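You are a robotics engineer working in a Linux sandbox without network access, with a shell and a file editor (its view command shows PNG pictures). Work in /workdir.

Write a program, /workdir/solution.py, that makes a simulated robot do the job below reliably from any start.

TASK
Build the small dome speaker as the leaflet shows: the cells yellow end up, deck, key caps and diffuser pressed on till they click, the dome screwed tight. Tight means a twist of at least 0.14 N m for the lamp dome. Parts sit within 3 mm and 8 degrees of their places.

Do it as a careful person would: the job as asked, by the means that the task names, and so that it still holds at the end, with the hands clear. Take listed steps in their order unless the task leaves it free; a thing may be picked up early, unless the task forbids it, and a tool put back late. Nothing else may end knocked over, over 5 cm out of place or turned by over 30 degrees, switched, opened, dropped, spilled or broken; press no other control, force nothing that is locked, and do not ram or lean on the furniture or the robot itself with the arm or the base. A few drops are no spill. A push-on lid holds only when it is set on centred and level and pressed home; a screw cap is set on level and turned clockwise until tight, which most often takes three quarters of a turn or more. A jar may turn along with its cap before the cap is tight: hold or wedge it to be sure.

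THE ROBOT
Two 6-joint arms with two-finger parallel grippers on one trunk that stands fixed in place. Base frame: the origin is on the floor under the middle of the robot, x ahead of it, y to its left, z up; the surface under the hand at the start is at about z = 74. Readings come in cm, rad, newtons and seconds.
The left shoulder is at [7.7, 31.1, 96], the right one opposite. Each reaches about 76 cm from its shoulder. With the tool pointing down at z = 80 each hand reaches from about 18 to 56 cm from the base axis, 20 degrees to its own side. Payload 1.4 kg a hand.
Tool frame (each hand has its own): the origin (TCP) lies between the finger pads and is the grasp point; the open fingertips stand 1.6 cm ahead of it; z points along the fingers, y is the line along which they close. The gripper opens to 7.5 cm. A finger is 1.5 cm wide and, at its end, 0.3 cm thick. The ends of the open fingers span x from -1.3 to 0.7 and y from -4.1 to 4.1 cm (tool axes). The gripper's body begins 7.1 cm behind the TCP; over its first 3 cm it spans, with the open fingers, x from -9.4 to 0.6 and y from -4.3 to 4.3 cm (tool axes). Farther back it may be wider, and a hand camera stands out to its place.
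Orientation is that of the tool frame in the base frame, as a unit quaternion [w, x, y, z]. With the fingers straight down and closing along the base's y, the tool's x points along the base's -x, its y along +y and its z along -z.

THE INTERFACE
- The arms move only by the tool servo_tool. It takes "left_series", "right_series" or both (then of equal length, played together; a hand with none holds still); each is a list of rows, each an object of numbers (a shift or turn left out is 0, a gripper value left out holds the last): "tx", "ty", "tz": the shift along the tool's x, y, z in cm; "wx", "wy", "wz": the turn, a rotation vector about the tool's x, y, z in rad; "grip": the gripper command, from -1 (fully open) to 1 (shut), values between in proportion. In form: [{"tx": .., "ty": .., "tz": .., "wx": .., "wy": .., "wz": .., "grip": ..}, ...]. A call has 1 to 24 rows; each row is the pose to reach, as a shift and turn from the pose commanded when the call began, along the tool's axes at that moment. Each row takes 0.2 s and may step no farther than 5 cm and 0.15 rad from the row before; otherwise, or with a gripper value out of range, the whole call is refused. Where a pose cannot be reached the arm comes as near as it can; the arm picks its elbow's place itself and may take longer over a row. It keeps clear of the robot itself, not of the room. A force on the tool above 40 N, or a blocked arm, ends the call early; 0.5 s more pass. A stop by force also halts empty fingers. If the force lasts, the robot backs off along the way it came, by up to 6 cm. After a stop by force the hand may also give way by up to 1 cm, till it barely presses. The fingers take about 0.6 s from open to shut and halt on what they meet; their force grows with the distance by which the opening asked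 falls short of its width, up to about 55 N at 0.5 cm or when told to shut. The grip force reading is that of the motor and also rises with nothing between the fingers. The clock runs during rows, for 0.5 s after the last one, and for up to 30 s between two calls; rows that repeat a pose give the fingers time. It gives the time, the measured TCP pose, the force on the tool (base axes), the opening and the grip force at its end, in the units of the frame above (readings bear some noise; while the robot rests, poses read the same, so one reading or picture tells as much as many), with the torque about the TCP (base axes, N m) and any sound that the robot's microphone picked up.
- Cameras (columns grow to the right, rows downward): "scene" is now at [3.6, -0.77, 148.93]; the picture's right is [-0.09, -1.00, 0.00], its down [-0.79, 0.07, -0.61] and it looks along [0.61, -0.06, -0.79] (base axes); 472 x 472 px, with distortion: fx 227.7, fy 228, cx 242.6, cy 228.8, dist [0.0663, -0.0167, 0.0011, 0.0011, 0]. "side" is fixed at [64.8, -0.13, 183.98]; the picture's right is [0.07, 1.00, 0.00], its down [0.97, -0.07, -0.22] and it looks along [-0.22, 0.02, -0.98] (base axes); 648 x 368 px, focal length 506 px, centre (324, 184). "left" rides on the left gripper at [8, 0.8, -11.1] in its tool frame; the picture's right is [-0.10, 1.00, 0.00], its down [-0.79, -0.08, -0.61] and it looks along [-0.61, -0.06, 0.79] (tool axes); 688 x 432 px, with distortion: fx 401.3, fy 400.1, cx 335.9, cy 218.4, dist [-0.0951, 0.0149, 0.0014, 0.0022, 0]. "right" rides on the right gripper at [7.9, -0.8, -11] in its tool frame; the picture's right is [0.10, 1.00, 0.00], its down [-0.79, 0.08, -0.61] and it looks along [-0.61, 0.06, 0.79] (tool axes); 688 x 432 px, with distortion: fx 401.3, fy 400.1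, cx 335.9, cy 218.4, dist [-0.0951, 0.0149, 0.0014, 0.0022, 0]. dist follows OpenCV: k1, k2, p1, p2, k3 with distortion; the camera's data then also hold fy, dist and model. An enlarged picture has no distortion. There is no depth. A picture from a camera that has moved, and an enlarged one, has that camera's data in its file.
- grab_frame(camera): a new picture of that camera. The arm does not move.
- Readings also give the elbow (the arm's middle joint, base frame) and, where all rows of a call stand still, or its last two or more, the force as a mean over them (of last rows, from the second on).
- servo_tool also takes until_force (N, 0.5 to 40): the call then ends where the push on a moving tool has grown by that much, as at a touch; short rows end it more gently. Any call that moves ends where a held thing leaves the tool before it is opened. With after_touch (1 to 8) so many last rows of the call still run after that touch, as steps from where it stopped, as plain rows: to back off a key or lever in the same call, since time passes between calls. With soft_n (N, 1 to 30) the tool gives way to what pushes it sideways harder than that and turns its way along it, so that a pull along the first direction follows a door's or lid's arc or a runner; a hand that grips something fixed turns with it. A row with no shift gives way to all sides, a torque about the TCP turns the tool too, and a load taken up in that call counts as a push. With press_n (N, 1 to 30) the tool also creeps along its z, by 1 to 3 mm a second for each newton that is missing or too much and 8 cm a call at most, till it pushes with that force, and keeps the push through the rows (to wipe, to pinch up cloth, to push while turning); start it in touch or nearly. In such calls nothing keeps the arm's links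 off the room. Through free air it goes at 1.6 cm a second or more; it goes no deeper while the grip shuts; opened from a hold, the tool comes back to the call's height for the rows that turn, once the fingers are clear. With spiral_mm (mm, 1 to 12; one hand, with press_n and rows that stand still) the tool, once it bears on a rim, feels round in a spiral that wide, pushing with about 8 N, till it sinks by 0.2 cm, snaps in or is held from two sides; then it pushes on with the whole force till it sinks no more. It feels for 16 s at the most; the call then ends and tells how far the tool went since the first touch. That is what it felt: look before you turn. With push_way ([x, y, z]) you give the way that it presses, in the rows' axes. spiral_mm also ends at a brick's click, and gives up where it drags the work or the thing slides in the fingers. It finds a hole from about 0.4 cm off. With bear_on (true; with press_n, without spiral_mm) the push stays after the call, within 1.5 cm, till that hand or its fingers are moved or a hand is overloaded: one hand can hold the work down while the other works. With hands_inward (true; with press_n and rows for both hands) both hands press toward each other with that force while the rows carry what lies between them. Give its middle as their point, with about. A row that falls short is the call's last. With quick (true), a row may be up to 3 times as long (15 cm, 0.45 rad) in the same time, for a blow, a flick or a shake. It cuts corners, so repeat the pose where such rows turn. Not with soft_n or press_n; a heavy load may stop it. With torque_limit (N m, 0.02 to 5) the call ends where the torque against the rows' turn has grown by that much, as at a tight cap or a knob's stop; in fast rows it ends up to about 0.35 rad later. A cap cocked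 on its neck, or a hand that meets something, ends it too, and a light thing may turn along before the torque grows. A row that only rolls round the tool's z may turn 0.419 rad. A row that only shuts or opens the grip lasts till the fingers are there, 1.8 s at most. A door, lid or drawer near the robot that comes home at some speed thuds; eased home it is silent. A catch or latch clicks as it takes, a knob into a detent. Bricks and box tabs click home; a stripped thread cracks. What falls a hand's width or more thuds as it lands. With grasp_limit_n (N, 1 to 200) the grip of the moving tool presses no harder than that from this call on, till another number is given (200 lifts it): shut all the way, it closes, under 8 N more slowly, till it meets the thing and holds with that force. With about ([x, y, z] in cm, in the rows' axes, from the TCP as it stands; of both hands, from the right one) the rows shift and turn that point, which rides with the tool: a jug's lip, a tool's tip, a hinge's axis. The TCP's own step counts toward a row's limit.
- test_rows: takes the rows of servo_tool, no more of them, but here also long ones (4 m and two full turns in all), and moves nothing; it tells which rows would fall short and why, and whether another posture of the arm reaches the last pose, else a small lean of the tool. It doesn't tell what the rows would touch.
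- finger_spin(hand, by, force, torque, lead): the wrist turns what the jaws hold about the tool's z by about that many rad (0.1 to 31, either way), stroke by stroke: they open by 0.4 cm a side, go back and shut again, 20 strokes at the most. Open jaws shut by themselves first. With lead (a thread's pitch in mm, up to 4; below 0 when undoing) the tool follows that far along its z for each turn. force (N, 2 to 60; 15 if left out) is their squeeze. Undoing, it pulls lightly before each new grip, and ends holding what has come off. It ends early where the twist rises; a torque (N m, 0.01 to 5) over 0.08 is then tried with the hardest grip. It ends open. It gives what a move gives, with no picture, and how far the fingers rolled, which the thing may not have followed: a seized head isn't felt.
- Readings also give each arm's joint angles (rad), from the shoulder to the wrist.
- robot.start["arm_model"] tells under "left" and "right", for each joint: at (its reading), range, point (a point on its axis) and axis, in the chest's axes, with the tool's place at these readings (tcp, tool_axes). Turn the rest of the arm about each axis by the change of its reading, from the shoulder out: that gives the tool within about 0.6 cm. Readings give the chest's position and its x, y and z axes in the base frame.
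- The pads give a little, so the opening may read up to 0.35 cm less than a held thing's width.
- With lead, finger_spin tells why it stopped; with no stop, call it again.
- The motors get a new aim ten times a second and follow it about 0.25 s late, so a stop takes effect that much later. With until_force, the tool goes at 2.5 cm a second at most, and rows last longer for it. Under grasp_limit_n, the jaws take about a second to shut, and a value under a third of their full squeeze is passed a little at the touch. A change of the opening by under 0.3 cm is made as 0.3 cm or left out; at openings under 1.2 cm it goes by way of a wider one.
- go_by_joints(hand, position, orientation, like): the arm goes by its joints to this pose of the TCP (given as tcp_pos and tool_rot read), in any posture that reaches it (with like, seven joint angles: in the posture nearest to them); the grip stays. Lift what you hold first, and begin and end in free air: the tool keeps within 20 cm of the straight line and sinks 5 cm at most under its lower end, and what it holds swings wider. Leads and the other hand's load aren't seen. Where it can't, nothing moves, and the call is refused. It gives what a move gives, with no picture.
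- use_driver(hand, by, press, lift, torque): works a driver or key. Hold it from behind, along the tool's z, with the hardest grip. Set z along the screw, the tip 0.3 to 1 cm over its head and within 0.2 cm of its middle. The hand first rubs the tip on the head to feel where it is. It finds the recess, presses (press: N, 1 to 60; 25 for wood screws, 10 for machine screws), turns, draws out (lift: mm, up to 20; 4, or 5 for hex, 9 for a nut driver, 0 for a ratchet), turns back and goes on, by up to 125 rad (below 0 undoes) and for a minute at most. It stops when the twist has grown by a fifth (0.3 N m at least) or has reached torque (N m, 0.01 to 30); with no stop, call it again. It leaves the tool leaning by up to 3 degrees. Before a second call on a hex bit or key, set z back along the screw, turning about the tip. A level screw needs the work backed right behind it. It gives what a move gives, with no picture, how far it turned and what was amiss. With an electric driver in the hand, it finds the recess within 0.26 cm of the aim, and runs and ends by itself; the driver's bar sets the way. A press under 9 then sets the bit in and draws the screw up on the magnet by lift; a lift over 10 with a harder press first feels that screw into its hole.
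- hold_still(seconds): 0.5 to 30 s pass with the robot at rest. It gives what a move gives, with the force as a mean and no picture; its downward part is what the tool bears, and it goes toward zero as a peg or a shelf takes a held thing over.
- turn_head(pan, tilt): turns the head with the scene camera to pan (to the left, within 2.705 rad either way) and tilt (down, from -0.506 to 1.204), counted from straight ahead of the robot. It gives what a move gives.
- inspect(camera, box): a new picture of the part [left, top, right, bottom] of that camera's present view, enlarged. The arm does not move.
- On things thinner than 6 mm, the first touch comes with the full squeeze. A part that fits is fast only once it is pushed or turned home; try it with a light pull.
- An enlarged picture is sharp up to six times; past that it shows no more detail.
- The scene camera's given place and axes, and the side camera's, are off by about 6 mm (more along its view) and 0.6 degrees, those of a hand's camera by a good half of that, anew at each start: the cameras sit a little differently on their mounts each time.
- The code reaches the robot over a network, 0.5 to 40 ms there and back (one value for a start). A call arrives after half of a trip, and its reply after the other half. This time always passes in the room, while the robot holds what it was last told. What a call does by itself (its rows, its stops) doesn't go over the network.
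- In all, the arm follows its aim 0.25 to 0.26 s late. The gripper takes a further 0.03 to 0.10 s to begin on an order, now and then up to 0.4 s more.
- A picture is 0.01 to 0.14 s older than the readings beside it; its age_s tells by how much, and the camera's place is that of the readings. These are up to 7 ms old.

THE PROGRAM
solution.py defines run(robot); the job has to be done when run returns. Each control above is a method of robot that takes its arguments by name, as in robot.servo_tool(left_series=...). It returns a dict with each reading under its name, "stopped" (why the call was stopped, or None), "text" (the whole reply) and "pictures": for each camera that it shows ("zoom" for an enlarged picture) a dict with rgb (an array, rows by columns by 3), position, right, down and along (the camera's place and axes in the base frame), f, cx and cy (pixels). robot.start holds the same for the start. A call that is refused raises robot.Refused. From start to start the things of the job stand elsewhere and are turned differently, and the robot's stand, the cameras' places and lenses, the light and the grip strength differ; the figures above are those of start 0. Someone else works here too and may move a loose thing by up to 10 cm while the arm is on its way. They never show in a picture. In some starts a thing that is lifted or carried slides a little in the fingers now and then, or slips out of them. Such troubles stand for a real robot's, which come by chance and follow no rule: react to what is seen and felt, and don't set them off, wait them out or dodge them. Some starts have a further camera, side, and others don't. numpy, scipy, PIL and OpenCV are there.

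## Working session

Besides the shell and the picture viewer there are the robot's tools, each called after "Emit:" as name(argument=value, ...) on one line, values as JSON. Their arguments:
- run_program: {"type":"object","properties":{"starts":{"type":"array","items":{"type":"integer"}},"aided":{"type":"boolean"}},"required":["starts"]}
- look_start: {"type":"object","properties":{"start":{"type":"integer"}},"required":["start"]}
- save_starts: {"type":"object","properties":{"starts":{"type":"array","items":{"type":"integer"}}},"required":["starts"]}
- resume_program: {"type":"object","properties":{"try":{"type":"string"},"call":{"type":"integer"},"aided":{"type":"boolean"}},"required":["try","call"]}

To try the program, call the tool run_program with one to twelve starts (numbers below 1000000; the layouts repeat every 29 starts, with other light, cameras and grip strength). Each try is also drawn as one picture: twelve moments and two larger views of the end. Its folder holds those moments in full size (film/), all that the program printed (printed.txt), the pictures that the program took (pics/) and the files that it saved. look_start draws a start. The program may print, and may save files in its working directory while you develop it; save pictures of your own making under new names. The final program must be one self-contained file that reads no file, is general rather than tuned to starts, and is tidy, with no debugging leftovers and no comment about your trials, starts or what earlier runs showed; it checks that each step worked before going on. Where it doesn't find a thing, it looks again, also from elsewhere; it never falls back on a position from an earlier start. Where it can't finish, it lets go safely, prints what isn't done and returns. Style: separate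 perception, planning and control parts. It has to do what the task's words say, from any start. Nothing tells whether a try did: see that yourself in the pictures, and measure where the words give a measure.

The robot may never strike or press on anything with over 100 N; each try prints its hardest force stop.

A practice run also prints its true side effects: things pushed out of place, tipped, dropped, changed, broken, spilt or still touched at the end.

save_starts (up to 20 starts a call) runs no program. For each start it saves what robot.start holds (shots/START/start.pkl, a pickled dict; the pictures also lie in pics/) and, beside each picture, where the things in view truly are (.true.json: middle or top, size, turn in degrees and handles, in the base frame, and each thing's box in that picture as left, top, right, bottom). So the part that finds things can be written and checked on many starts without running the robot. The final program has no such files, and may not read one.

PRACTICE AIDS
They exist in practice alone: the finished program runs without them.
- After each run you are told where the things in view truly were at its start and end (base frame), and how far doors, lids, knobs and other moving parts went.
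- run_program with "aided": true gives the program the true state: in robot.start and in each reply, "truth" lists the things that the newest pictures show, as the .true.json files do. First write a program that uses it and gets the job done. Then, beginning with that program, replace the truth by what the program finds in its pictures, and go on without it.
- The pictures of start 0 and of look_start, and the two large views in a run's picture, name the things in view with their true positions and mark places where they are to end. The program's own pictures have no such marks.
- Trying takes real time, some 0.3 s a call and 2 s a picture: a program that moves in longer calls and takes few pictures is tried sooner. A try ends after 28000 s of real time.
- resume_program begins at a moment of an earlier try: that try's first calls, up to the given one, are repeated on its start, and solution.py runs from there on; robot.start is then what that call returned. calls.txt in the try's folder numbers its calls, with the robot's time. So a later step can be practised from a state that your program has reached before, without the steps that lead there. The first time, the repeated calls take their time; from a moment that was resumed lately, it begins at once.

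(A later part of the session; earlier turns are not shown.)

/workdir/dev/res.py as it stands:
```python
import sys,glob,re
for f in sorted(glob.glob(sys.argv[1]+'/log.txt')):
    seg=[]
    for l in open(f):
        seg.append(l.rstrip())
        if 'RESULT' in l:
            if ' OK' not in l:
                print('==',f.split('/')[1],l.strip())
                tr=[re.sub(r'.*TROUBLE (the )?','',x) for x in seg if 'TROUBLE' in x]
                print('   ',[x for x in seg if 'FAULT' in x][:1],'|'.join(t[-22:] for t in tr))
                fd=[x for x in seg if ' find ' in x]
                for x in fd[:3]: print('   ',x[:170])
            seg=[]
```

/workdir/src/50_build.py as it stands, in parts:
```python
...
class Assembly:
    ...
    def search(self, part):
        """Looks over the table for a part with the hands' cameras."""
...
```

```bash
cd /workdir; python3 dev/res.py 'runs/029_*' | cut -c1-330; cat dev/slips.py
```

```text
== 029_start17 [845 1172s] RESULT diffuser the diffuser is not under the hand 181
    ['[692 845s] FAULT slip at [ 49.74 -27.08  87.77] row 6 of 19'] was stopped on its way|er is not where it was|er is not where it was|er is not where it was|er is not where it was| is not under the hand| is not under the hand
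    [709 859s] find diffuser True [ 53.17 -33.13  75.59] 50 [0.65 0.76 0.06] [([53.3, -38.9, 75.5], 90)]
    [716 892s] find diffuser False [ 53.17 -33.13  75.59] 50 [0.65 0.76 0.06] [([53.3, -38.9, 75.5], 90)]
    [730 907s] find diffuser True [46.98 10.74 75.62] 91 [-0.02  1.    0.08] [([53.3, -38.9, 75.5], 90)]
== 029_start20 [466 674s] RESULT grille the grille is not where it was 218
    ['[279 360s] FAULT slip at [ 48.6  -18.41  94.46] row 8 of 15'] was stopped on its way|le is not where it was|le is not where it was|le is not where it was|le is not where it was|le is not where it was|le is not where it was
    [295 373s] find grille False [0.63 4.56 4.25] 23 [-0.28 -0.01 -0.96] [([50.7, -23.0, 79.9], 14)]
    [300 387s] find grille True [ 67.79 -53.28  79.1 ] -2 [ 0.17 -0.13  0.98] [([50.7, -23.0, 79.9], 14)]
    [307 400s] find grille False [ 67.79 -53.28  79.1 ] -2 [ 0.17 -0.13  0.98] [([50.7, -23.0, 79.9], 14)]
== 029_start20 [784 1095s] RESULT deck the deck is nowhere to be seen 308
    [] ck is not where it was| is nowhere to be seen| is nowhere to be seen| is nowhere to be seen| is nowhere to be seen| is nowhere to be seen| is nowhere to be seen
    [498 716s] find grille True [ 52.85 -18.2   79.68] 120 [-0.11  0.21  0.97] [([52.3, -18.5, 79.9], 14)]
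    [498 716s] find deck False [ 55.16 -24.79   1.24] -51 [0. 0. 1.]
    [498 716s] find red key cap True [ 45.68 -18.36  74.56] 0 [-0. -0.  1.]
== 029_start21 [744 1403s] RESULT driver the driver is nowhere to be seen 328
    ['[442 508s] FAULT slip at [45.9  11.38 84.95] row 7 of 15'] was stopped on its way| is nowhere to be seen| is nowhere to be seen| is nowhere to be seen| is nowhere to be seen| is nowhere to be seen| is nowhere to be seen
    [459 523s] find driver False [-0.08 -0.    1.64] -30 [-0.07 -0.   -1.  ] [([47.8, 12.1, 77.7], 39)]
    [463 545s] find driver False [-0.08 -0.    1.64] -30 [-0.07 -0.   -1.  ] [([47.8, 12.1, 77.7], 39)]
    [466 560s] find driver False [-0.08 -0.    1.64] -30 [-0.07 -0.   -1.  ] [([47.8, 12.1, 77.7], 39)]
== 029_start21 [1073 2051s] RESULT grille the grille is nowhere to be seen 321
    ['[782 1444s] FAULT slip at [ 49.17 -15.55  91.35] row 8 of 18'] was stopped on its way| is nowhere to be seen|le is not where it was| is nowhere to be seen| is nowhere to be seen| is nowhere to be seen| is nowhere to be seen
    [799 1458s] find grille False [ 0.62 -4.57  4.07] -15 [-0.28  0.01 -0.96] [([53.7, -28.1, 79.9], 13)]
    [799 1458s] find driver False [-0.08 -0.    1.63] -30 [-0.07 -0.   -1.  ] [([47.8, 12.1, 77.7], 39)]
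    [802 1489s] find grille False [ 0.62 -4.57  4.07] -15 [-0.28  0.01 -0.96] [([53.7, -28.1, 79.9], 13)]
== 029_start21 [1401 2577s] RESULT deck the deck is nowhere to be seen 320
    []  is not under the hand| is nowhere to be seen| is nowhere to be seen| is nowhere to be seen| is nowhere to be seen| is nowhere to be seen| is nowhere to be seen
    [1109 2090s] find grille True [ 60.92 -24.1   79.63] 60 [0.11 0.21 0.97] [([59.7, -25.4, 79.9], 14)]
    [1109 2090s] find driver False [-0.08 -0.    1.63] -30 [-0.07 -0.   -1.  ] [([47.8, 12.1, 77.7], 39)]
    [1109 2090s] find deck False [ 54.52 -30.26   1.22] -41 [0. 0. 1.]
== 029_start21 [1872 3344s] RESULT diffuser the diffuser is out of reach 179
    ['[1722 3000s] FAULT slip at [ 49.25 -23.94  88.03] row 7 of 17'] was stopped on its way|ffuser is out of reach|er is not where it was|ffuser is out of reach|ffuser is out of reach|er is not where it was|ffuser is out of reach
    [1738 3013s] find driver False [-0.07 -0.    1.63] -30 [-0.07 -0.   -1.  ] [([47.8, 12.1, 77.7], 39)]
    [1738 3013s] find deck False [ 54.36 -30.42   1.32] -41 [0. 0. 1.]
    [1738 3013s] find diffuser True [ 52.45 -25.19  75.32] -91 [-0.01 -1.   -0.04] [([51.4, -26.4, 75.5], 90)]
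== 029_start21 [2050 3631s] RESULT dome the dome is not where it was 168
    ['[1915 3400s] FAULT slip at [41.68 -9.37 89.03] row 10 of 15'] was stopped on its way|me is not where it was|me is not where it was|me is not where it was|me is not where it was|me is not where it was|me is not where it was
    [1931 3414s] find deck False [ 54.35 -30.41   1.33] -41 [0. 0. 1.]
    [1931 3414s] find dome True [ 35.04 -22.05  77.56] 120 [-0.08  0.07  0.99] [([34.4, -22.9, 74.7], 180)]
    [1931 3414s] find diffuser True [ 54.58 -22.37  75.44] -118 [-0.47 -0.88 -0.01] [([51.4, -26.4, 75.5], 90)]
== 029_start22 [355 487s] RESULT cell the right hand has no free way 228
    ['[153 214s] FAULT slip at [38.54 10.13 87.74] row 12 of 23'] was stopped on its way| is not under the hand|cell is out of reach|t hand has no free way|t hand has no free way|t hand has no free way|t hand has no free way
    [171 231s] find cell True [40.39 10.17 74.95] -90 [ 0.01 -1.   -0.03] [([41.0, 10.3, 74.9], 90), ([44.7, 17.2, 76.1], 0)]
    [178 246s] find cell True [40.36 10.17 75.11] -89 [ 0.02 -1.   -0.04] [([41.0, 10.3, 74.9], 90), ([44.7, 17.2, 76.1], 0)]
    [217 286s] find cell True [28.94 20.06 74.88] -114 [-0.41 -0.91 -0.  ] [([29.9, 20.0, 74.9], 90), ([44.7, 17.2, 76.1], 0)]
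== 029_start22 [1050 1291s] RESULT yellow key cap the yellow key cap is out of reach 237
    ['[836 1050s] FAULT slip at [34.87 -8.19 86.37] row 6 of 9'] was stopped on its way|ver the yellow key cap| is not under the hand|ver the yellow key cap| is not under the hand|ver the yellow key cap|ey cap is out of reach
    [852 1064s] find yellow key cap True [ 39.36 -14.63  74.67] -7 [0. 0. 1.] [([40.3, -14.5, 74.5], 0)]
    [860 1083s] find yellow key cap True [ 39.19 -14.81  74.54] -7 [0. 0. 1.] [([40.3, -14.5, 74.5], 0)]
    [1044 1278s] find diffuser True [ 40.44 -39.05  76.  ] -0 [-0.  0.  1.]
== 029_start22 [1331 1688s] RESULT dome the dome is not under the hand 188
    ['[1170 1446s] FAULT slip at [ 39.24 -11.77  88.13] row 10 of 17'] was stopped on its way| is not under the hand| is not under the hand| is not under the hand| is not under the hand| is not under the hand| is not under the hand
    [1186 1459s] find dome True [ 47.79 -18.25  76.76] -53 [ 0.6  -0.79 -0.13] [([48.6, -17.9, 77.3], 99)]
    [1186 1459s] find red key cap True [ 41.04 -16.35  74.65] 75 [-0.  0.  1.]
    [1196 1478s] find dome True [ 47.9  -18.25  76.72] -64 [ 0.44 -0.89  0.11] [([48.6, -17.9, 77.3], 99)]
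== 029_start23 [1050 1408s] RESULT diffuser the diffuser is out of reach 182
    ['[894 1075s] FAULT slip at [ 46.06 -27.78  88.25] row 6 of 16'] was stopped on its way| is not under the hand|ffuser is out of reach|er is not where it was|er is not where it was|ffuser is out of reach|ffuser is out of reach
    [910 1088s] find yellow key cap True [ 44.39 -28.59  75.04] -120 [-0. -0.  1.]
    [910 1088s] find diffuser True [ 56.13 -21.23  75.56] 61 [ 0.48  0.88 -0.01] [([52.9, -33.9, 75.5], 90)]
    [917 1125s] find diffuser True [ 51.9  -22.06  76.52] 6 [1.   0.1  0.01] [([52.9, -33.9, 75.5], 90)]
== 029_start23 [1311 1795s] RESULT dome the dome is nowhere to be seen 251
    ['[1150 1556s] FAULT slip at [ 41.09 -14.08  88.14] row 11 of 19'] me is not where it was| held up over the dome|was stopped on its way|dome is out of reach|me is not where it was| is nowhere to be seen| is nowhere to be seen
    [1082 1450s] find dome True [ 45.17 -36.37  77.7 ] 0 [-0. -0.  1.]
    [1082 1450s] find diffuser True [ 51.87 -36.14  75.58] -121 [-0.52 -0.86  0.02] [([52.9, -33.9, 75.5], 90)]
    [1167 1571s] find dome True [ 19.64 -10.51  77.72] 51 [0.01 0.06 1.  ] [([17.7, -9.2, 76.9], 103)]
== 029_start24 [929 1123s] RESULT dome the dome is not where it was 188
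    ['[768 926s] FAULT slip at [ 44.74 -19.8   85.42] row 6 of 15'] was stopped on its way| is not under the hand| is not under the hand| is not under the hand|me is not where it was|me is not where it was|me is not where it was
    [786 941s] find dome True [ 32.52 -29.75  77.25] 179 [-0.08  0.09  0.99] [([32.4, -30.0, 74.7], 180)]
    [786 941s] find cell False [45.05 12.27  1.93] 0 [ 0. -0.  1.]
    [794 958s] find dome True [ 34.06 -28.1   76.77] 179 [-0.02 -0.01  1.  ] [([33.6, -28.0, 74.7], 180)]
== 029_start27 [632 1300s] RESULT driver the driver is not where it was 341
    ['[316 405s] FAULT slip at [47.42 16.03 84.96] row 7 of 15'] was stopped on its way|er is not where it was|er is not where it was|er is not where it was|er is not where it was| is nowhere to be seen|er is not where it was
    [332 419s] find driver False [-0.05  0.01  1.59] -94 [-0.07  0.   -1.  ] [([51.3, 24.9, 76.4], 15)]
    [336 441s] find driver False [-0.05  0.01  1.59] -94 [-0.07  0.   -1.  ] [([51.3, 24.9, 76.4], 15)]
    [339 454s] find driver False [-0.05  0.01  1.59] -94 [-0.07  0.   -1.  ] [([51.3, 24.9, 76.4], 15)]
== 029_start27 [983 2069s] RESULT grille the grille is nowhere to be seen 342
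    ['[668 1349s] FAULT slip at [ 46.35 -10.56  94.64] row 8 of 16'] was stopped on its way| is nowhere to be seen| is nowhere to be seen|le is not where it was|le is not where it was| is nowhere to be seen| is nowhere to be seen
    [685 1363s] find grille False [ 0.76 -4.59  4.33] 4 [-0.28  0.02 -0.96] [([49.5, -25.1, 79.9], 14)]
    [685 1363s] find driver False [ 23.6  -51.16   1.52] -1 [ 0.07 -0.22  0.97] [([51.3, 24.9, 76.4], 15)]
    [688 1392s] find grille False [ 0.76 -4.59  4.33] 4 [-0.28  0.02 -0.96] [([49.5, -25.1, 79.9], 14)]
== 029_start27 [1277 2569s] RESULT deck the deck is nowhere to be seen 286
    []  is not under the hand|ck is not where it was| is nowhere to be seen| is nowhere to be seen| is nowhere to be seen| is nowhere to be seen| is nowhere to be seen
    [1020 2111s] find grille False [ 58.78 -75.01   5.86] -2 [ 0.18 -0.18  0.97] [([51.0, -27.3, 79.9], 14)]
    [1020 2111s] find driver False [ 23.66 -51.2    1.55] -1 [ 0.07 -0.22  0.97] [([51.3, 24.9, 76.4], 15)]
    [1041 2159s] find grille True [ 52.69 -23.93  79.36] -180 [-0.19 -0.01  0.98] [([51.8, -24.5, 79.7], 11)]
== 029_start28 [744 1108s] RESULT grille the grille is not where it was 339
    ['[435 523s] FAULT slip at [ 49.95 -15.45  91.71] row 9 of 19'] was stopped on its way|le is not where it was|le is not where it was|le is not where it was|le is not where it was|le is not where it was|le is not where it was
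    [452 538s] find grille True [ 52.09 -17.16  78.96] 61 [-0.03  0.21  0.98] [([52.0, -19.2, 78.7], 90)]
    [459 557s] find grille False [ 52.09 -17.16  78.96] 61 [-0.03  0.21  0.98] [([52.0, -19.2, 78.7], 90)]
    [473 571s] find grille False [ 52.09 -17.17   4.85] 61 [-0.03  0.21  0.98] [([52.0, -19.2, 78.7], 90)]


# ---------------- slip practice: every part is dropped once on its way, recovered and put back ----------------
import random
class Back(Exception): pass
DBG.open_at=False; DBG.share=None
_SG=Spy.__getattr__
def _sg(s,n):
    g=_SG(s,n)
    if n!='servo_tool': return g
    def h(**k):
        if DBG.open_at:
            key=[x for x in k if x.endswith('series')][0]
            k[key]=[r|{'grip':DBG.open_at} if i>=len(k[key])-3 else r for i,r in enumerate(k[key])]
        return g(**k)
    return h
Spy.__getattr__=_sg
_P2=Arm.play
def _play2(s,commands,*a,**k):
    if DBG.share is not None and s.world.held_by(s.hand) and len(commands)>3 and np.hypot(*(commands[-1]-commands[0])[:2,3])>8:
        n=min(max(int(DBG.share*len(commands))+1,2),16); DBG.share=None
        DBG.open_at=float(max(1-2*(s.hand.gap+0.9)/FULL_GAP,-1)) or 1e-6
        _P2(s,commands[:n]); DBG.open_at=False; say('FAULT slip at',s.hand.pose()[:3,3],'row',n,'of',len(commands)); s.clamp(200); return False
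    return _P2(s,commands,*a,**k)
Arm.play=_play2
def _insert(s,arm,part,planned):
    w,hand=s.world,arm.hand
    if not getattr(part,'slipped',0):
        part.slipped=1; DBG.share=DBG.rnd.uniform(0.03,0.62)
        arm.travel(shifted(planned,(0,0,w.headroom(part)+1.8))); DBG.share=None
    room,balls,grip=Room(w,hand),hand_balls(opening(part.width(),LEAVE_SPARE)),inverse(part.local())
    goals=sorted((part.home@upright(0,0,0,t*DEG) for t in range(0,360,15)),key=lambda g:strain(hand,g@grip))
    goals=[g for g in goals if np.isfinite(strain(hand,g@grip)) and room.clearance(moved_balls(g@grip,balls),0.0)>0.15]
    place=goals[0] if goals else plan_spot(w,hand,part)
    if place is None: raise Trouble('no place back')
    s.set_down(arm,part,place); raise Back()
Assembly.insert=_insert
def _build(s):
    w=s.world; DBG.rnd=random.Random(int(1000*sum(w.robot.start['right_tcp_pos']))+SEED)
    if 'foot' in DROP: DBG.share=DBG.rnd.uniform(0.03,0.7) if DBG.rnd.random()<DROP['foot'] else None; f=DBG.share is not None
    else: f=False
    t=s.attempt(s.bring_foot,s.foot); DBG.share=None
    if f: say('RESULT foot',t or 'OK'); print('foot',t or 'OK')
    if not t:
        for part in w.parts[1:]:
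            if DBG.rnd.random()>=DROP.get(part.name,0) or not part.is_known(): continue
            part.home=part.pose(); c=DBG.calls
            try: t=s.attempt(s.fit,part)
            except Back: t=None
            say('RESULT',part.name,t or 'OK',DBG.calls-c)
            if t: print(part.name,'FAILED',t); s.withdraw()
    s.withdraw()
Assembly.build=_build
def _ti(s,*a): Exception.__init__(s,*a); say('TROUBLE',*a)
Trouble.__init__=_ti
ATTEMPTS=7
SEED=1
DROP={'foot':0.5,'cell':0.5,'board':1,'spacer':0.5,'driver':1,'grille':1,'deck':1,'red key cap':0.5,'yellow key cap':0.5,'diffuser':1,'dome':1}
```

```bash
cd /workdir; awk '/^\[15[0-9] /,/RESULT cell/' runs/029_start22/log.txt | cut -c1-220 | head -120
```

```text
[151 210s]   sight p39 l cell OK sc 0.58 n 101 col 0.32 sur 1 d [ 0.02 -0.03  0.01] [-0.2  1.1 -0. ] err [-0.53 -0.27 -0.12]  lean 1.4/1
[153 214s] FAULT slip at [38.54 10.13 87.74] row 12 of 23
[154 215s] clamp gap 0.0
[154 215s] TROUBLE the left hand was stopped on its way
[161 225s] travel l [25. 45. 98.] h34 t-0 miss [ 0.17 -0.02 -0.11] gap 1.0
[164 231s] travel r [ 24. -48.  98.] h-40 t-0 miss [ 0.13  0.1  -0.27] gap 7.5
[171 231s]   sight p45 h speaker OK sc 0.60 n 241 col 0.83 sur 11 d [0.42 0.03 0.31] [ 0.2 -0.2  0.4]
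[171 231s]   sight p41 h board OK sc 0.84 n 98 col 0.69 sur 0 d [0. 0. 0.] [ 0.3  0.  -0. ] err [-0.32 -0.16 -0.23] yaw -0.4 lean 0.1/0
[171 231s]   sight p43 h grille OK sc 0.74 n 114 col 0.82 sur 1 d [-0.03  0.02  0.07] [-0.2 -0.3  0. ] err [-0.72 -0.31 -0.26]  lean 0.2/0
[171 231s]   sight p40 h driver OK sc 0.66 n 105 col 0.90 sur 0 d [-0.06  0.03  0.08] [ 0.  -0.  -0.1] err [-0.24 -0.1  -0.26] yaw 179.8 lean 0.0/0
[171 231s]   sight p42 h deck OK sc 0.67 n 183 col 0.82 sur 0 d [-0.02 -0.02  0.03] [-0.2  0.1 -0. ] err [-0.57 -0.29 -0.25] yaw -0.1 lean 0.0/0
[171 231s]   sight p42 h dome OK sc 0.59 n 44 col 0.67 sur 0 d [ 0.02 -0.   -0.02] [ 0.1 -0.1 -0. ] err [-0.61 -0.3  -0.27]  lean 0.0/0
[171 231s]   sight p41 h cell OK sc 0.69 n 41 col 0.57 sur 0 d [ 0.06  0.02 -0.1 ] [0.1 0.  0. ] err [-0.31 -0.09 -0.27]  lean 0.0/0
[171 231s]   sight p40 h spacer OK sc 0.73 n 25 col 0.71 sur 0 d [ 0.03  0.02 -0.05] [ 0. -0.  0.] err [-0.24 -0.03 -0.29]  lean 0.0/0
[171 231s]   sight p40 h spacer OK sc 0.71 n 25 col 0.64 sur 0 d [ 0.02  0.02 -0.04] [-0.  -0.1  0. ] err [-0.27 -0.05 -0.29]  lean 0.0/0
[171 231s]   sight p42 h red key cap OK sc 0.78 n 23 col 0.62 sur 0 d [ 0.02 -0.01 -0.03] [-0.  -0.1  0. ] err [-0.63 -0.22 -0.24]  lean 0.0/0
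[171 231s]   sight p42 h yellow key cap OK sc 0.74 n 22 col 0.66 sur 0 d [ 0.02 -0.01 -0.02] [-0.  -0.1  0. ] err [-0.59 -0.29 -0.24]  lean 0.0/0
[171 231s]   sight p43 h diffuser OK sc 0.41 n 16 col 0.86 sur 0 d [ 0.02 -0.02 -0.02] [-0.2 -0.2 -0. ] err [-0.74 -0.18 -0.31]  lean 0.0/0
[171 231s] find cell True [40.39 10.17 74.95] -90 [ 0.01 -1.   -0.03] [([41.0, 10.3, 74.9], 90), ([44.7, 17.2, 76.1], 0)]
[171 231s] STEP fit cell
[174 240s] travel r [ 22.94 -19.71  98.75] h65 t40 miss [ 0.23 -0.21 -0.09] gap 7.5
[177 246s] travel l [39.15 10.88 81.46] h-30 t20 miss [0.   0.09 0.48] gap 2.9
[178 246s] find cell True [40.36 10.17 75.11] -89 [ 0.02 -1.   -0.04] [([41.0, 10.3, 74.9], 90), ([44.7, 17.2, 76.1], 0)]
[179 246s]   sight p48 l cell OK sc 0.48 n 164 col 0.56 sur 0 d [-0.   -0.01 -0.01] [-0.2  0.1  0. ] err [-0.65 -0.13  0.22]  lean 92.4/90
[184 258s] travel l [40.53 10.18 78.91] h1 t-10 miss [ 0.15 -0.04  0.1 ] gap 4.6
[185 258s]   sight p49 l cell OK sc 0.55 n 158 col 0.68 sur 3 d [-0.07 -0.13 -0.06] [ 1.2 -0.5  0. ] err [-0.79 -0.06  0.31]  lean 92.2/90
[190 262s] lower l to 1.60 left 1.59 miss [-0.03  0.04  1.59] [ 0.03  0.16 -0.33] F [ 3.1 -1.  -0.7]
[191 262s]   sight p50 l cell OK sc 0.56 n 155 col 0.70 sur 6 d [-0.02  0.06  0.02] [ 0.9 -0.8  0. ] err [-0.8  -0.08  0.24]  lean 92.1/90
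[196 266s] lower l to 0.00 left -0.07 miss [ 0.12 -0.02 -0.07] [ 0.22 -0.26  0.02] F [-0.5 -1.2  1.3]
[197 268s] clamp gap 3.38
[199 269s]   sight p51 l cell OK sc 0.56 n 134 col 0.67 sur 5 d [0.15 0.05 0.08] [ 0.8 -1.6  0. ] err [-0.78 -0.14  0.27]  lean 92.1/91
[203 274s] travel l [29.27 19.97 77.97] h-23 t-10 miss [ 0.1  -0.19  0.22] gap 3.38
[204 274s]   sight p52 l cell OK sc 0.55 n 134 col 0.53 sur 0 d [0.08 0.05 0.01] [ 0.6 -0.  -0. ] err [-0.89  0.02  0.08]  lean 89.8/88
[209 279s] lower l to -1.00 left 0.12 miss [0.17 0.01 0.12] [ 0.01  0.03 -0.16] F [ 0.6 -0.5  8.3]
[213 283s]   sight p53 l cell OK sc 0.56 n 147 col 0.55 sur 0 d [-0.25 -0.18  0.02] [0.  1.3 0. ] err [-0.87  0.04  0.01]  lean 91.2/90
[216 286s] travel l [27.31 20.79 84.12] h-23 t10 miss [0.12 0.09 0.04] gap 4.17
[217 286s] find cell True [28.94 20.06 74.88] -114 [-0.41 -0.91 -0.  ] [([29.9, 20.0, 74.9], 90), ([44.7, 17.2, 76.1], 0)]
[218 286s]   sight p55 l cell OK sc 0.49 n 159 col 0.61 sur 25 d [ 0.04  0.15 -0.02] [-1.7  1.8 -0.1] err [-0.93  0.06  0.04]  lean 91.8/90
[224 304s] travel l [28.69 19.41 78.44] h67 t36 miss [-0.06 -0.05  0.15] gap 2.98
[225 304s]   sight p56 l cell NO sc 0.42 n 149 col 0.20 sur -1/-1 d [ 0.1   0.04 -0.28] [ 1.2 -2.4  0.4] err [-0.93  0.06  0.04]  lean 91.8/90
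[225 304s] TROUBLE the cell is not under the hand
[232 314s] travel l [25. 45. 98.] h34 t-0 miss [ 0.06 -0.15 -0.1 ] gap 2.98
[235 320s] travel r [ 24. -48.  98.] h-40 t-0 miss [ 0.16  0.16 -0.21] gap 7.5
[242 320s]   sight p62 h speaker OK sc 0.61 n 241 col 0.82 sur 2 d [ 0.06 -0.05  0.22] [ 0.2 -0.1 -0. ]
[242 320s]   sight p58 h board OK sc 0.84 n 98 col 0.68 sur 0 d [-0.01  0.01 -0.01] [ 0.3  0.  -0.1] err [-0.35 -0.17 -0.3 ] yaw -0.5 lean 0.1/0
[242 320s]   sight p60 h grille OK sc 0.74 n 114 col 0.81 sur 0 d [-0.03  0.02  0.07] [-0.2 -0.2  0. ] err [-0.77 -0.31 -0.33]  lean 0.3/0
[242 320s]   sight p57 h driver OK sc 0.66 n 105 col 0.89 sur 0 d [-0.03  0.02  0.05] [0. 0. 0.] err [-0.26 -0.11 -0.33] yaw 179.8 lean 0.0/0
[242 320s]   sight p59 h deck OK sc 0.67 n 183 col 0.81 sur 0 d [-0.02 -0.02  0.02] [-0.2  0.1 -0. ] err [-0.6  -0.29 -0.33] yaw -0.1 lean 0.1/0
[242 320s]   sight p59 h dome OK sc 0.59 n 44 col 0.68 sur 0 d [ 0.01 -0.   -0.  ] [ 0.1 -0.1 -0. ] err [-0.64 -0.3  -0.34]  lean 0.0/0
[242 320s]   sight p61 h cell OK sc 0.57 n 38 col 0.67 sur 12 d [ 0.24  0.4  -0.06] [-0.1 -0.4  0.3] err [-0.68 -0.03 -0.09]  lean 91.6/90
[242 320s]   sight p58 h cell OK sc 0.68 n 41 col 0.56 sur 0 d [ 0.04  0.03 -0.09] [0.1 0.1 0. ] err [-0.39 -0.07 -0.27]  lean 0.0/0
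[242 320s]   sight p57 h spacer OK sc 0.71 n 25 col 0.71 sur 0 d [ 0.02  0.03 -0.03] [-0. -0.  0.] err [-0.33 -0.   -0.3 ]  lean 0.0/0
[242 320s]   sight p57 h spacer OK sc 0.71 n 25 col 0.64 sur 0 d [ 0.02  0.03 -0.04] [-0.  -0.1  0. ] err [-0.36 -0.03 -0.3 ]  lean 0.0/0
[242 320s]   sight p59 h red key cap OK sc 0.78 n 23 col 0.59 sur 0 d [ 0.02 -0.   -0.02] [-0.  -0.1  0. ] err [-0.68 -0.22 -0.25]  lean 0.0/0
[242 320s]   sight p59 h yellow key cap OK sc 0.75 n 22 col 0.66 sur 0 d [ 0.02 -0.01 -0.02] [-0. -0.  0.] err [-0.64 -0.29 -0.25]  lean 0.0/0
[242 320s]   sight p60 h diffuser OK sc 0.40 n 16 col 0.86 sur 0 d [ 0.02 -0.02 -0.01] [-0.2 -0.2 -0. ] err [-0.77 -0.19 -0.32]  lean 0.0/0
[242 320s] STEP fit cell
[245 327s] travel r [ 22.92 -19.74  98.74] h65 t40 miss [ 0.32 -0.29  0.04] gap 7.5
[247 331s] travel l [27.5  20.71 84.02] h-23 t10 miss [0.19 0.04 0.19] gap 2.98
[248 331s] find cell True [30.06 19.4  73.11] -113 [-0.39 -0.92 -0.04] [([29.9, 20.0, 74.9], 90), ([44.7, 17.2, 76.1], 0)]
[249 331s]   sight p65 l cell OK2 sc 0.46 n 166 col 0.56 sur 43/15 d [-1.36 -0.78 -0.24] [-1.8  2.7  0.1] err [-0.26 -0.22 -0.98]  lean 94.4/90
[249 331s] TROUBLE the cell is out of reach
[253 342s] travel l [25. 45. 98.] h34 t-0 miss [-0.09 -0.04  0.14] gap 2.98
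[256 349s] travel r [ 24. -48.  98.] h-40 t-0 miss [ 0.2   0.27 -0.09] gap 7.5
[263 349s]   sight p71 h speaker OK sc 0.61 n 241 col 0.81 sur 1 d [ 0.03 -0.08  0.22] [ 0.3 -0.2  0. ]
[263 349s]   sight p67 h board OK sc 0.84 n 98 col 0.68 sur 0 d [-0.01  0.01 -0.  ] [0.3 0.1 0. ] err [-0.4  -0.14 -0.25] yaw -0.4 lean 0.1/0
[263 349s]   sight p69 h grille OK sc 0.75 n 114 col 0.82 sur 0 d [-0.03  0.02  0.06] [-0.2 -0.2  0. ] err [-0.77 -0.29 -0.28]  lean 0.3/0
[263 349s]   sight p66 h driver OK sc 0.66 n 105 col 0.90 sur 0 d [-0.04  0.03  0.06] [ 0.1 -0.  -0. ] err [-0.32 -0.07 -0.28] yaw 179.9 lean 0.0/0
[263 349s]   sight p68 h deck OK sc 0.67 n 183 col 0.81 sur 0 d [-0.02 -0.02  0.03] [-0.2  0.1 -0. ] err [-0.61 -0.28 -0.28] yaw -0.1 lean 0.1/0
[263 349s]   sight p68 h dome OK sc 0.59 n 44 col 0.68 sur 0 d [ 0.01 -0.   -0.01] [ 0.1 -0.1 -0. ] err [-0.65 -0.3  -0.3 ]  lean 0.0/0
[263 349s]   sight p70 h cell OK sc 0.57 n 38 col 0.72 sur 7 d [-0.22 -0.17 -0.34] [ 1.2 -0.4  0.2] err [-0.34  0.06 -0.8 ]  lean 94.5/90
[263 349s]   sight p67 h cell OK sc 0.69 n 41 col 0.55 sur 0 d [ 0.04  0.03 -0.08] [0.1 0.  0. ] err [-0.39 -0.11 -0.35]  lean 0.0/0
[263 349s]   sight p66 h spacer OK sc 0.72 n 25 col 0.71 sur 0 d [ 0.02  0.03 -0.04] [-0. -0.  0.] err [-0.33 -0.04 -0.37]  lean 0.0/0
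[263 349s]   sight p66 h spacer OK sc 0.70 n 25 col 0.64 sur 0 d [ 0.02  0.02 -0.03] [-0. -0.  0.] err [-0.36 -0.07 -0.37]  lean 0.0/0
[263 349s]   sight p68 h red key cap OK sc 0.79 n 23 col 0.64 sur 0 d [ 0.01 -0.01 -0.03] [-0.  -0.1  0. ] err [-0.66 -0.24 -0.32]  lean 0.0/0
[263 349s]   sight p68 h yellow key cap OK sc 0.74 n 22 col 0.66 sur 0 d [ 0.01 -0.01 -0.02] [-0.  -0.1  0. ] err [-0.62 -0.31 -0.32]  lean 0.0/0
[263 349s]   sight p69 h diffuser OK sc 0.41 n 16 col 0.86 sur 0 d [ 0.02 -0.02 -0.01] [-0.2 -0.2 -0. ] err [-0.73 -0.21 -0.39]  lean 0.0/0
[263 349s] STEP fit cell
[268 358s] travel l [22.92 19.09 98.7 ] h-65 t40 miss [0.04 0.29 0.07] gap 7.5
[273 368s] travel r [31.01 17.98 80.27] h125 t30 miss [ 0.54 -0.18  0.18] gap 2.95
[274 368s] find cell True [29.16 20.33 74.81] -115 [-0.43 -0.9  -0.03] [([29.9, 20.0, 74.9], 90), ([44.7, 17.2, 76.1], 0)]
[275 368s]   sight p74 r cell OK sc 0.60 n 169 col 0.43 sur 0 d [0.01 0.   0.  ] [ 0.  -0.3  0. ] err [-0.74  0.33 -0.09]  lean 91.5/90
[275 368s] TROUBLE the right hand has no free way
[281 384s] travel l [25. 45. 98.] h34 t-0 miss [ 0.2  -0.25  0.2 ] gap 7.5
[284 392s] travel r [ 24. -48.  98.] h-40 t-0 miss [ 0.53 -0.03 -0.13] gap 2.95
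[291 392s]   sight p80 h speaker OK sc 0.61 n 241 col 0.83 sur 1 d [ 0.03 -0.06  0.16] [ 0.3 -0.1  0.1]
[291 392s]   sight p76 h board OK sc 0.84 n 98 col 0.69 sur 0 d [-0.01  0.01 -0.01] [ 0.2  0.  -0. ] err [-0.41 -0.17 -0.31] yaw -0.4 lean 0.1/0
[291 392s]   sight p78 h grille OK sc 0.74 n 114 col 0.82 sur 0 d [-0.03  0.02  0.05] [-0.2 -0.2  0. ] err [-0.74 -0.31 -0.33]  lean 0.3/0
[291 392s]   sight p75 h driver OK sc 0.66 n 105 col 0.89 sur 0 d [-0.03  0.02  0.05] [ 0.1 -0.   0. ] err [-0.34 -0.11 -0.34] yaw 179.9 lean 0.0/0
[291 392s]   sight p77 h deck OK sc 0.67 n 183 col 0.81 sur 0 d [-0.03 -0.02  0.04] [-0.2  0.1 -0. ] err [-0.59 -0.3  -0.34] yaw -0.0 lean 0.1/0
[291 392s]   sight p77 h dome OK sc 0.59 n 45 col 0.66 sur 0 d [ 0.01  0.   -0.01] [ 0.  -0.1 -0. ] err [-0.62 -0.32 -0.35]  lean 0.0/0
[291 392s]   sight p79 h cell OK sc 0.57 n 38 col 0.66 sur 11 d [-0.02  0.28  0.32] [-1.1 -0.2 -0. ] err [-0.62  0.03 -0.01]  lean 91.5/90
[291 392s]   sight p76 h cell OK sc 0.68 n 41 col 0.56 sur 0 d [ 0.04  0.03 -0.08] [0.1 0.1 0. ] err [-0.4  -0.07 -0.39]  lean 0.0/0
[291 392s]   sight p75 h spacer OK sc 0.71 n 25 col 0.70 sur 0 d [ 0.02  0.02 -0.04] [-0. -0.  0.] err [-0.31  0.01 -0.41]  lean 0.0/0
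[291 392s]   sight p75 h spacer OK sc 0.69 n 25 col 0.64 sur 0 d [ 0.02  0.02 -0.03] [-0. -0.  0.] err [-0.36 -0.02 -0.41]  lean 0.0/0
[291 392s]   sight p77 h red key cap OK sc 0.79 n 23 col 0.62 sur 0 d [ 0.01 -0.01 -0.02] [-0.  -0.1  0. ] err [-0.75 -0.22 -0.37]  lean 0.0/0
[291 392s]   sight p77 h yellow key cap OK sc 0.74 n 22 col 0.66 sur 0 d [ 0.01 -0.01 -0.02] [-0.  -0.1  0. ] err [-0.71 -0.28 -0.37]  lean 0.0/0
[291 392s]   sight p78 h diffuser OK sc 0.40 n 16 col 0.86 sur 0 d [ 0.01 -0.02 -0.01] [-0.2 -0.1 -0. ] err [-0.86 -0.18 -0.43]  lean 0.0/0
[291 392s] STEP fit cell
[295 400s] travel l [22.89 19.12 98.64] h-65 t40 miss [0.3  0.32 0.07] gap 7.5
[299 409s] travel r [30.55 15.29 82.9 ] h105 t30 miss [0.22 0.1  0.31] gap 2.95
[300 409s] find cell True [29.1  20.53 74.61] -115 [-0.42 -0.91 -0.03] [([29.9, 20.0, 74.9], 90), ([44.7, 17.2, 76.1], 0)]
[301 409s]   sight p83 r cell OK sc 0.62 n 162 col 0.44 sur 0 d [-0.03  0.04  0.04] [-0.1 -0.2 -0. ] err [-0.78  0.5  -0.27]  lean 91.4/90
[301 409s] TROUBLE the right hand has no free way
[308 425s] travel l [25. 45. 98.] h34 t-0 miss [ 0.26 -0.24  0.04] gap 7.5
[311 433s] travel r [ 24. -48.  98.] h-40 t-0 miss [ 0.42  0.01 -0.28] gap 2.95
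[318 433s]   sight p89 h speaker OK sc 0.61 n 241 col 0.84 sur 0 d [ 0.   -0.07  0.18] [ 0.2 -0.1  0.1]
[318 433s]   sight p85 h board OK sc 0.84 n 98 col 0.69 sur 0 d [-0.01  0.02 -0.01] [0.2 0.  0. ] err [-0.42 -0.15 -0.35] yaw -0.5 lean 0.1/0
[318 433s]   sight p87 h grille OK sc 0.74 n 114 col 0.82 sur 0 d [-0.02  0.02  0.05] [-0.1 -0.1  0. ] err [-0.87 -0.29 -0.38]  lean 0.3/0
[318 433s]   sight p84 h driver OK sc 0.66 n 105 col 0.89 sur 0 d [-0.04  0.02  0.06] [0.1 0.  0. ] err [-0.33 -0.09 -0.38] yaw 179.8 lean 0.0/0
[318 433s]   sight p86 h deck OK sc 0.67 n 183 col 0.81 sur 0 d [-0.03 -0.02  0.04] [-0.2  0.2 -0. ] err [-0.69 -0.29 -0.4 ] yaw -0.1 lean 0.1/0
[318 433s]   sight p86 h dome OK sc 0.59 n 45 col 0.68 sur 0 d [-0.    0.    0.01] [ 0.1 -0.1 -0. ] err [-0.73 -0.3  -0.39]  lean 0.0/0
[318 433s]   sight p88 h cell OK sc 0.57 n 38 col 0.67 sur 11 d [-0.22  0.34  0.42] [-1.  -0.2  0. ] err [-0.67  0.01 -0.02]  lean 91.3/90
[318 433s]   sight p85 h cell OK sc 0.69 n 41 col 0.57 sur 0 d [ 0.04  0.03 -0.08] [0.1 0.1 0. ] err [-0.42 -0.07 -0.42]  lean 0.0/0
[318 433s]   sight p84 h spacer OK sc 0.72 n 25 col 0.71 sur 0 d [ 0.02  0.02 -0.03] [-0. -0.  0.] err [-0.32  0.01 -0.45]  lean 0.0/0
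[318 433s]   sight p84 h spacer OK sc 0.70 n 25 col 0.64 sur 0 d [ 0.02  0.02 -0.03] [-0. -0.  0.] err [-0.36 -0.02 -0.45]  lean 0.0/0
[318 433s]   sight p86 h red key cap OK sc 0.78 n 23 col 0.62 sur 0 d [ 0.01 -0.   -0.02] [-0.  -0.1  0. ] err [-0.79 -0.22 -0.4 ]  lean 0.0/0
[318 433s]   sight p86 h yellow key cap OK sc 0.75 n 22 col 0.66 sur 0 d [ 0.01 -0.01 -0.02] [-0. -0.  0.] err [-0.76 -0.29 -0.4 ]  lean 0.0/0
[318 433s]   sight p87 h diffuser OK sc 0.41 n 16 col 0.86 sur 0 d [ 0.01 -0.01 -0.01] [-0.2 -0.1 -0. ] err [-0.93 -0.19 -0.47]  lean 0.0/0
[318 433s] STEP fit cell
```

```bash
cd /workdir; for s in 17 23; do echo "=== $s"; awk '/FAULT/{buf=""} {buf=buf"\n"$0} /RESULT diffuser/{print buf}' runs/029_start$s/log.txt | grep -E "diffuser|travel|FAULT|TROUBLE" | grep -v "h34 t-0\|h-40 t-0\|t40 " | cut -c1-190; done
```

```text
=== 17
[692 845s] FAULT slip at [ 49.74 -27.08  87.77] row 6 of 19
[693 846s] TROUBLE the right hand was stopped on its way
[709 859s] find diffuser True [ 53.17 -33.13  75.59] 50 [0.65 0.76 0.06] [([53.3, -38.9, 75.5], 90)]
[709 859s] STEP fit diffuser
[715 892s] travel r [ 47.73 -32.77  86.56] h-4 t20 miss [-0.24 -0.23  0.04] gap 3.4
[716 892s] find diffuser False [ 53.17 -33.13  75.59] 50 [0.65 0.76 0.06] [([53.3, -38.9, 75.5], 90)]
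[716 892s] TROUBLE the diffuser is not where it was
[730 907s] find diffuser True [46.98 10.74 75.62] 91 [-0.02  1.    0.08] [([53.3, -38.9, 75.5], 90)]
[730 907s] STEP fit diffuser
[738 943s] travel l [45.68 10.13 82.14] h25 t20 miss [0.01 0.18 0.2 ] gap 3.35
[739 943s] find diffuser False [46.98 10.74 75.62] 91 [-0.02  1.    0.08] [([53.3, -38.9, 75.5], 90)]
[739 943s] TROUBLE the diffuser is not where it was
[753 960s] find diffuser True [ 46.51 -21.46  75.55] 84 [0.11 0.99 0.03] [([53.3, -38.9, 75.5], 90)]
[753 960s] STEP fit diffuser
[761 994s] travel r [ 45.39 -20.58  82.07] h-38 t20 miss [ 0.03 -0.09  0.24] gap 3.43
[762 994s] find diffuser True [ 56.47 -21.32  75.4 ] -9 [ 0.99 -0.15  0.01] [([53.3, -38.9, 75.5], 90)]
[763 994s]   sight p173 r diffuser NO sc 0.24 n 80 col 0.82 sur -1/-1 d [-0.15 -0.1  -2.03] [-4.9  1.7  0.1] err [ 3.17 17.58 -0.1 ]  lean 89.2/90
[763 994s] TROUBLE the diffuser is not where it was
[777 1010s] find diffuser True [62.72 11.07 75.45] -86 [ 0.07 -1.   -0.01] [([53.3, -38.9, 75.5], 90)]
[777 1010s] STEP fit diffuser
[786 1050s] travel l [60.31 11.88 81.62] h-18 t30 miss [0.08 0.41 0.11] gap 3.35
[787 1050s] find diffuser False [62.72 11.07 75.45] -86 [ 0.07 -1.   -0.01] [([53.3, -38.9, 75.5], 90)]
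[787 1050s] TROUBLE the diffuser is not where it was
[802 1068s] find diffuser True [ 46.52 -21.47  75.55] 84 [0.11 0.99 0.03] [([53.3, -38.9, 75.5], 90)]
[802 1068s] STEP fit diffuser
[810 1103s] travel r [ 45.85 -22.73  82.07] h62 t20 miss [ 0.06 -0.34  0.15] gap 3.38
[811 1103s] find diffuser True [ 46.2  -22.87  75.6 ] -93 [-0.06 -1.   -0.04] [([53.3, -38.9, 75.5], 90)]
[812 1103s]   sight p190 r diffuser OK sc 0.30 n 68 col 0.78 sur 1 d [-0.11 -0.03  0.11] [ 0.3 -2.1 -0. ] err [-7.13 15.96  0.21]  lean 91.0/90
[816 1114s] travel r [ 46.17 -22.94  79.69] h-4 t0 miss [0.13 0.06 0.23] gap 4.98
[817 1114s]   sight p191 r diffuser NO sc 0.22 n 78 col 0.90 sur -1/-1 d [-0.17 -0.17 -0.76] [-0.8  1.2  0. ] err [-7.13 15.96  0.21]  lean 91.0/90
[817 1114s] TROUBLE the diffuser is not under the hand
[832 1126s]   sight p194 h diffuser NO sc 0.26 n 17 col 0.97 sur -1/-1 d [ 0.08 -0.07 -1.06] [-5.4  0.7 -0.2] err [-7.13 15.96  0.21]  lean 91.0/90
[832 1126s] find diffuser True [ 46.51 -21.47  75.55] 84 [0.11 0.99 0.03] [([53.3, -38.9, 75.5], 90)]
[832 1126s] STEP fit diffuser
[839 1163s] travel r [ 45.84 -22.73  82.07] h62 t20 miss [-0.06 -0.16  0.31] gap 3.38
[840 1163s] find diffuser True [ 46.22 -22.79  75.49] -93 [-0.06 -1.   -0.05] [([53.3, -38.9, 75.5], 90)]
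[841 1163s]   sight p200 r diffuser OK sc 0.30 n 68 col 0.77 sur 1 d [-0.11 -0.03  0.14] [ 0.8 -4.2  0. ] err [-7.13 16.    0.16]  lean 89.8/90
[844 1172s] travel r [ 46.17 -22.9   79.62] h86 t0 miss [0.2  0.11 0.3 ] gap 3.38
[845 1172s]   sight p201 r diffuser NO sc 0.22 n 76 col 0.48 sur -1/-1 d [-0.07  0.07 -0.19] [-1.1 -1.6 -0.1] err [-7.13 16.    0.16]  lean 89.8/90
[845 1172s] TROUBLE the diffuser is not under the hand
[845 1172s] RESULT diffuser the diffuser is not under the hand 181
=== 23
[894 1075s] FAULT slip at [ 46.06 -27.78  88.25] row 6 of 16
[895 1076s] TROUBLE the right hand was stopped on its way
[910 1088s] find diffuser True [ 56.13 -21.23  75.56] 61 [ 0.48  0.88 -0.01] [([52.9, -33.9, 75.5], 90)]
[910 1088s] STEP fit diffuser
[916 1125s] travel r [ 54.72 -21.48  82.08] h10 t20 miss [-0.42 -0.39  0.24] gap 3.4
[917 1125s] find diffuser True [ 51.9  -22.06  76.52] 6 [1.   0.1  0.01] [([52.9, -33.9, 75.5], 90)]
[918 1125s]   sight p201 r diffuser OK sc 0.32 n 81 col 0.86 sur 0 d [-0.   -0.01 -0.02] [-0.1  0.5  0. ] err [-1.01 11.84  1.01]  lean 89.6/90
[924 1139s] travel r [ 51.89 -22.06  80.47] h-84 t0 miss [0.15 0.04 0.41] gap 5.02
[925 1139s]   sight p202 r diffuser NO sc 0.25 n 97 col 0.94 sur -1/-1 d [-0.36  1.38  0.77] [-0.8 -0.6  0.1] err [-1.01 11.84  1.01]  lean 89.6/90
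[925 1139s] TROUBLE the diffuser is not under the hand
[940 1152s]   sight p205 h diffuser NO sc 0.37 n 17 col 0.94 sur -1/-1 d [0.02 1.14 0.59] [-1. -0.  0.] err [-1.01 11.83  1.01]  lean 89.6/90
[940 1152s] find diffuser True [ 56.13 -21.23  75.56] 62 [ 0.48  0.88 -0.01] [([52.9, -33.9, 75.5], 90)]
[940 1152s] STEP fit diffuser
[946 1185s] travel r [ 54.72 -21.48  82.08] h10 t20 miss [-0.33  0.12  0.18] gap 3.4
[947 1185s] find diffuser True [ 54.49 -22.11  75.4 ] -84 [ 0.1  -0.98 -0.16] [([52.9, -33.9, 75.5], 90)]
[948 1185s]   sight p211 r diffuser OK sc 0.38 n 88 col 0.84 sur 1 d [-0.04 -0.08 -0.  ] [-0.   0.2 -0. ] err [ 1.53 11.78 -0.07]  lean 99.0/90
[948 1185s] TROUBLE the diffuser is out of reach
[963 1202s]   sight p214 h diffuser NO sc 0.26 n 14 col 0.95 sur -1/-1 d [-0.04  1.97 -0.1 ] [-10.5  -0.1  -2.5] err [ 1.53 11.78 -0.07]  lean 99.0/90
[963 1202s] find diffuser True [ 56.17 -21.14  75.59] -118 [-0.47 -0.88 -0.  ] [([52.9, -33.9, 75.5], 90)]
[963 1202s] STEP fit diffuser
[974 1244s] find diffuser True [ 57.8  -33.44  75.84] -36 [ 0.8  -0.59  0.04] [([52.9, -33.9, 75.5], 90)]
[975 1244s]   sight p220 l diffuser NO sc 0.28 n 48 col 0.76 sur -1/-1 d [-0.02  0.05  0.09] [ 1.9  0.3 -0.1] err [4.9  0.46 0.34]  lean 87.4/90
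[975 1244s] TROUBLE the diffuser is not where it was
[990 1263s] find diffuser True [ 56.15 -21.13  75.58] -118 [-0.48 -0.88 -0.  ] [([52.9, -33.9, 75.5], 90)]
[990 1263s] STEP fit diffuser
[998 1302s] travel l [ 49.07 -19.16  81.44] h-16 t50 miss [ 0.15 -0.09  0.6 ] gap 3.4
[999 1302s] find diffuser False [ 56.15 -21.13  75.58] -118 [-0.48 -0.88 -0.  ] [([52.9, -33.9, 75.5], 90)]
[999 1302s] TROUBLE the diffuser is not where it was
[1015 1321s] find diffuser True [ 51.87 -36.15  75.59] -121 [-0.52 -0.85  0.02] [([52.9, -33.9, 75.5], 90)]
[1015 1321s] STEP fit diffuser
[1023 1356s] travel r [ 48.95 -31.55  86.56] h-58 t20 miss [-0.17 -0.17 -0.05] gap 3.46
[1024 1356s] find diffuser True [ 50.47 -36.62  75.59] 52 [0.61 0.79 0.08] [([52.9, -33.9, 75.5], 90)]
[1025 1356s]   sight p237 r diffuser OK sc 0.62 n 80 col 0.87 sur 1 d [-0.06  0.04 -0.02] [ 1.   1.1 -0. ] err [-2.45 -2.73  0.1 ]  lean 86.5/90
[1025 1356s] TROUBLE the diffuser is out of reach
[1039 1371s]   sight p241 h diffuser NO sc 0.46 n 19 col 0.94 sur -1/-1 d [ 0.16 -0.75  1.43] [ 2.5 -0.  -0.2] err [-2.45 -2.72  0.1 ]  lean 86.5/90
[1039 1371s] find diffuser True [ 51.64 -36.07  75.6 ] 31 [0.85 0.52 0.01] [([52.9, -33.9, 75.5], 90)]
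[1039 1371s] STEP fit diffuser
[1048 1408s] travel l [ 45.8  -23.34  83.62] h-65 t50 miss [0.74 0.14 0.07] gap 3.43
[1049 1408s] find diffuser True [ 52.54 -38.34  75.57] 41 [ 0.76  0.65 -0.04] [([52.9, -33.9, 75.5], 90)]
[1050 1408s]   sight p246 l diffuser OK sc 0.31 n 132 col 0.91 sur 6 d [-0.3   0.81  0.48] [-7.4 -3.9 -0.3] err [-0.62 -3.54  0.39]  lean 88.7/90
[1050 1408s] TROUBLE the diffuser is out of reach
[1050 1408s] RESULT diffuser the diffuser is out of reach 182
```

```bash
cd /workdir; cat > dev/roll.py <<'E'
import glob,re,numpy as np,collections
D=collections.defaultdict(list); SC=collections.defaultdict(list)
for f in sorted(glob.glob('runs/029_*/log.txt')):
    at=None;step=None
    L=open(f).read().split('\n')
    for i,l in enumerate(L):
        m=re.search(r'STEP \w+ (.*)',l)
        if m: step=m[1]
        m=re.search(r'FAULT slip at \[(.*?)\]',l)
        if m: at=np.array(m[1].split(),float)
        m=re.search(r'find (.*?) (True|False) .*\[(\(\[.*)\]$',l)
        if m and at is not None and m[1]==step:
            ts=eval('['+m[3]+']'); d=min(np.hypot(*(np.array(t[0])-at)[:2]) for t in ts); D[step].append(round(d)); at=None
        m=re.search(r'find (.*?) True .*\(\[',l)
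        if m and i+1<len(L):
            n=re.search(r'sight p\d+ [lr] %s (\w+) sc (\S+) n (\S+) col (\S+).*err \[(.*?)\]'%m[1],L[i+1])
            if n:
                e=np.hypot(*np.array(n[5].split(),float)[:2]); SC[m[1],e<2.5].append(float(n[2]))
for k,v in D.items(): print(k,sorted(v))
for k,v in sorted(SC.items()): print(k,sorted(v))
E
python3 dev/roll.py
```

```text
board [5, 6, 8, 8, 8, 8, 9, 9, 9, 9, 9, 11]
driver [1, 2, 4, 6, 6, 6, 9, 9, 10, 10, 10, 11]
grille [3, 4, 4, 5, 8, 13, 13, 14, 14, 14, 15, 17]
deck [3, 4, 6, 8, 9, 10, 10, 11]
yellow key cap [5, 7, 7, 7, 8, 8, 9, 10]
diffuser [3, 4, 5, 5, 5, 6, 7, 8, 8, 9, 9, 12]
dome [6, 6, 7, 8, 8, 8, 9, 10, 11, 15, 16, 24]
cell [2, 2, 3, 3, 5, 5, 6, 7, 7, 8, 8, 9]
red key cap [4, 5, 6, 7, 8, 9, 9, 10]
foot [4, 5, 5, 5, 9]
spacer [4, 4, 5, 7, 7, 9, 9]
('board', np.True_) [0.65, 0.71, 0.72, 0.73, 0.73, 0.74, 0.75, 0.75, 0.75, 0.75, 0.75, 0.77]
('cell', np.True_) [0.43, 0.46, 0.47, 0.48, 0.48, 0.49, 0.5, 0.5, 0.5, 0.5, 0.51, 0.51, 0.52, 0.53, 0.53, 0.54, 0.54, 0.54, 0.54, 0.54, 0.54, 0.56, 0.58, 0.6, 0.62, 0.63, 0.63]
('deck', np.False_) [0.6]
('deck', np.True_) [0.57, 0.58, 0.58, 0.59, 0.6, 0.61, 0.62]
('diffuser', np.False_) [0.22, 0.24, 0.28, 0.3, 0.3, 0.31, 0.32, 0.38, 0.62]
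('diffuser', np.True_) [0.4, 0.44, 0.45, 0.46, 0.47, 0.48, 0.48, 0.5, 0.51, 0.51, 0.54, 0.55, 0.56, 0.58, 0.61]
('dome', np.True_) [0.33, 0.37, 0.37, 0.38, 0.39, 0.39, 0.41, 0.41, 0.41, 0.45, 0.47, 0.48, 0.49, 0.49, 0.5, 0.52, 0.52]
('driver', np.True_) [0.54, 0.55, 0.55, 0.57, 0.58, 0.58, 0.58, 0.59, 0.61, 0.63]
('foot', np.True_) [0.63, 0.64, 0.66, 0.68, 0.69]
('grille', np.False_) [0.66]
('grille', np.True_) [0.49, 0.57, 0.59, 0.6, 0.62, 0.71, 0.72]
('red key cap', np.False_) [0.71]
('red key cap', np.True_) [0.46, 0.58, 0.64, 0.68, 0.7, 0.72, 0.76, 0.78, 0.8, 0.8]
('spacer', np.True_) [0.65, 0.68, 0.7, 0.7, 0.71, 0.71, 0.72]
('yellow key cap', np.False_) [0.69]
('yellow key cap', np.True_) [0.57, 0.6, 0.62, 0.63, 0.64, 0.67, 0.72, 0.72, 0.72, 0.73, 0.74]
```

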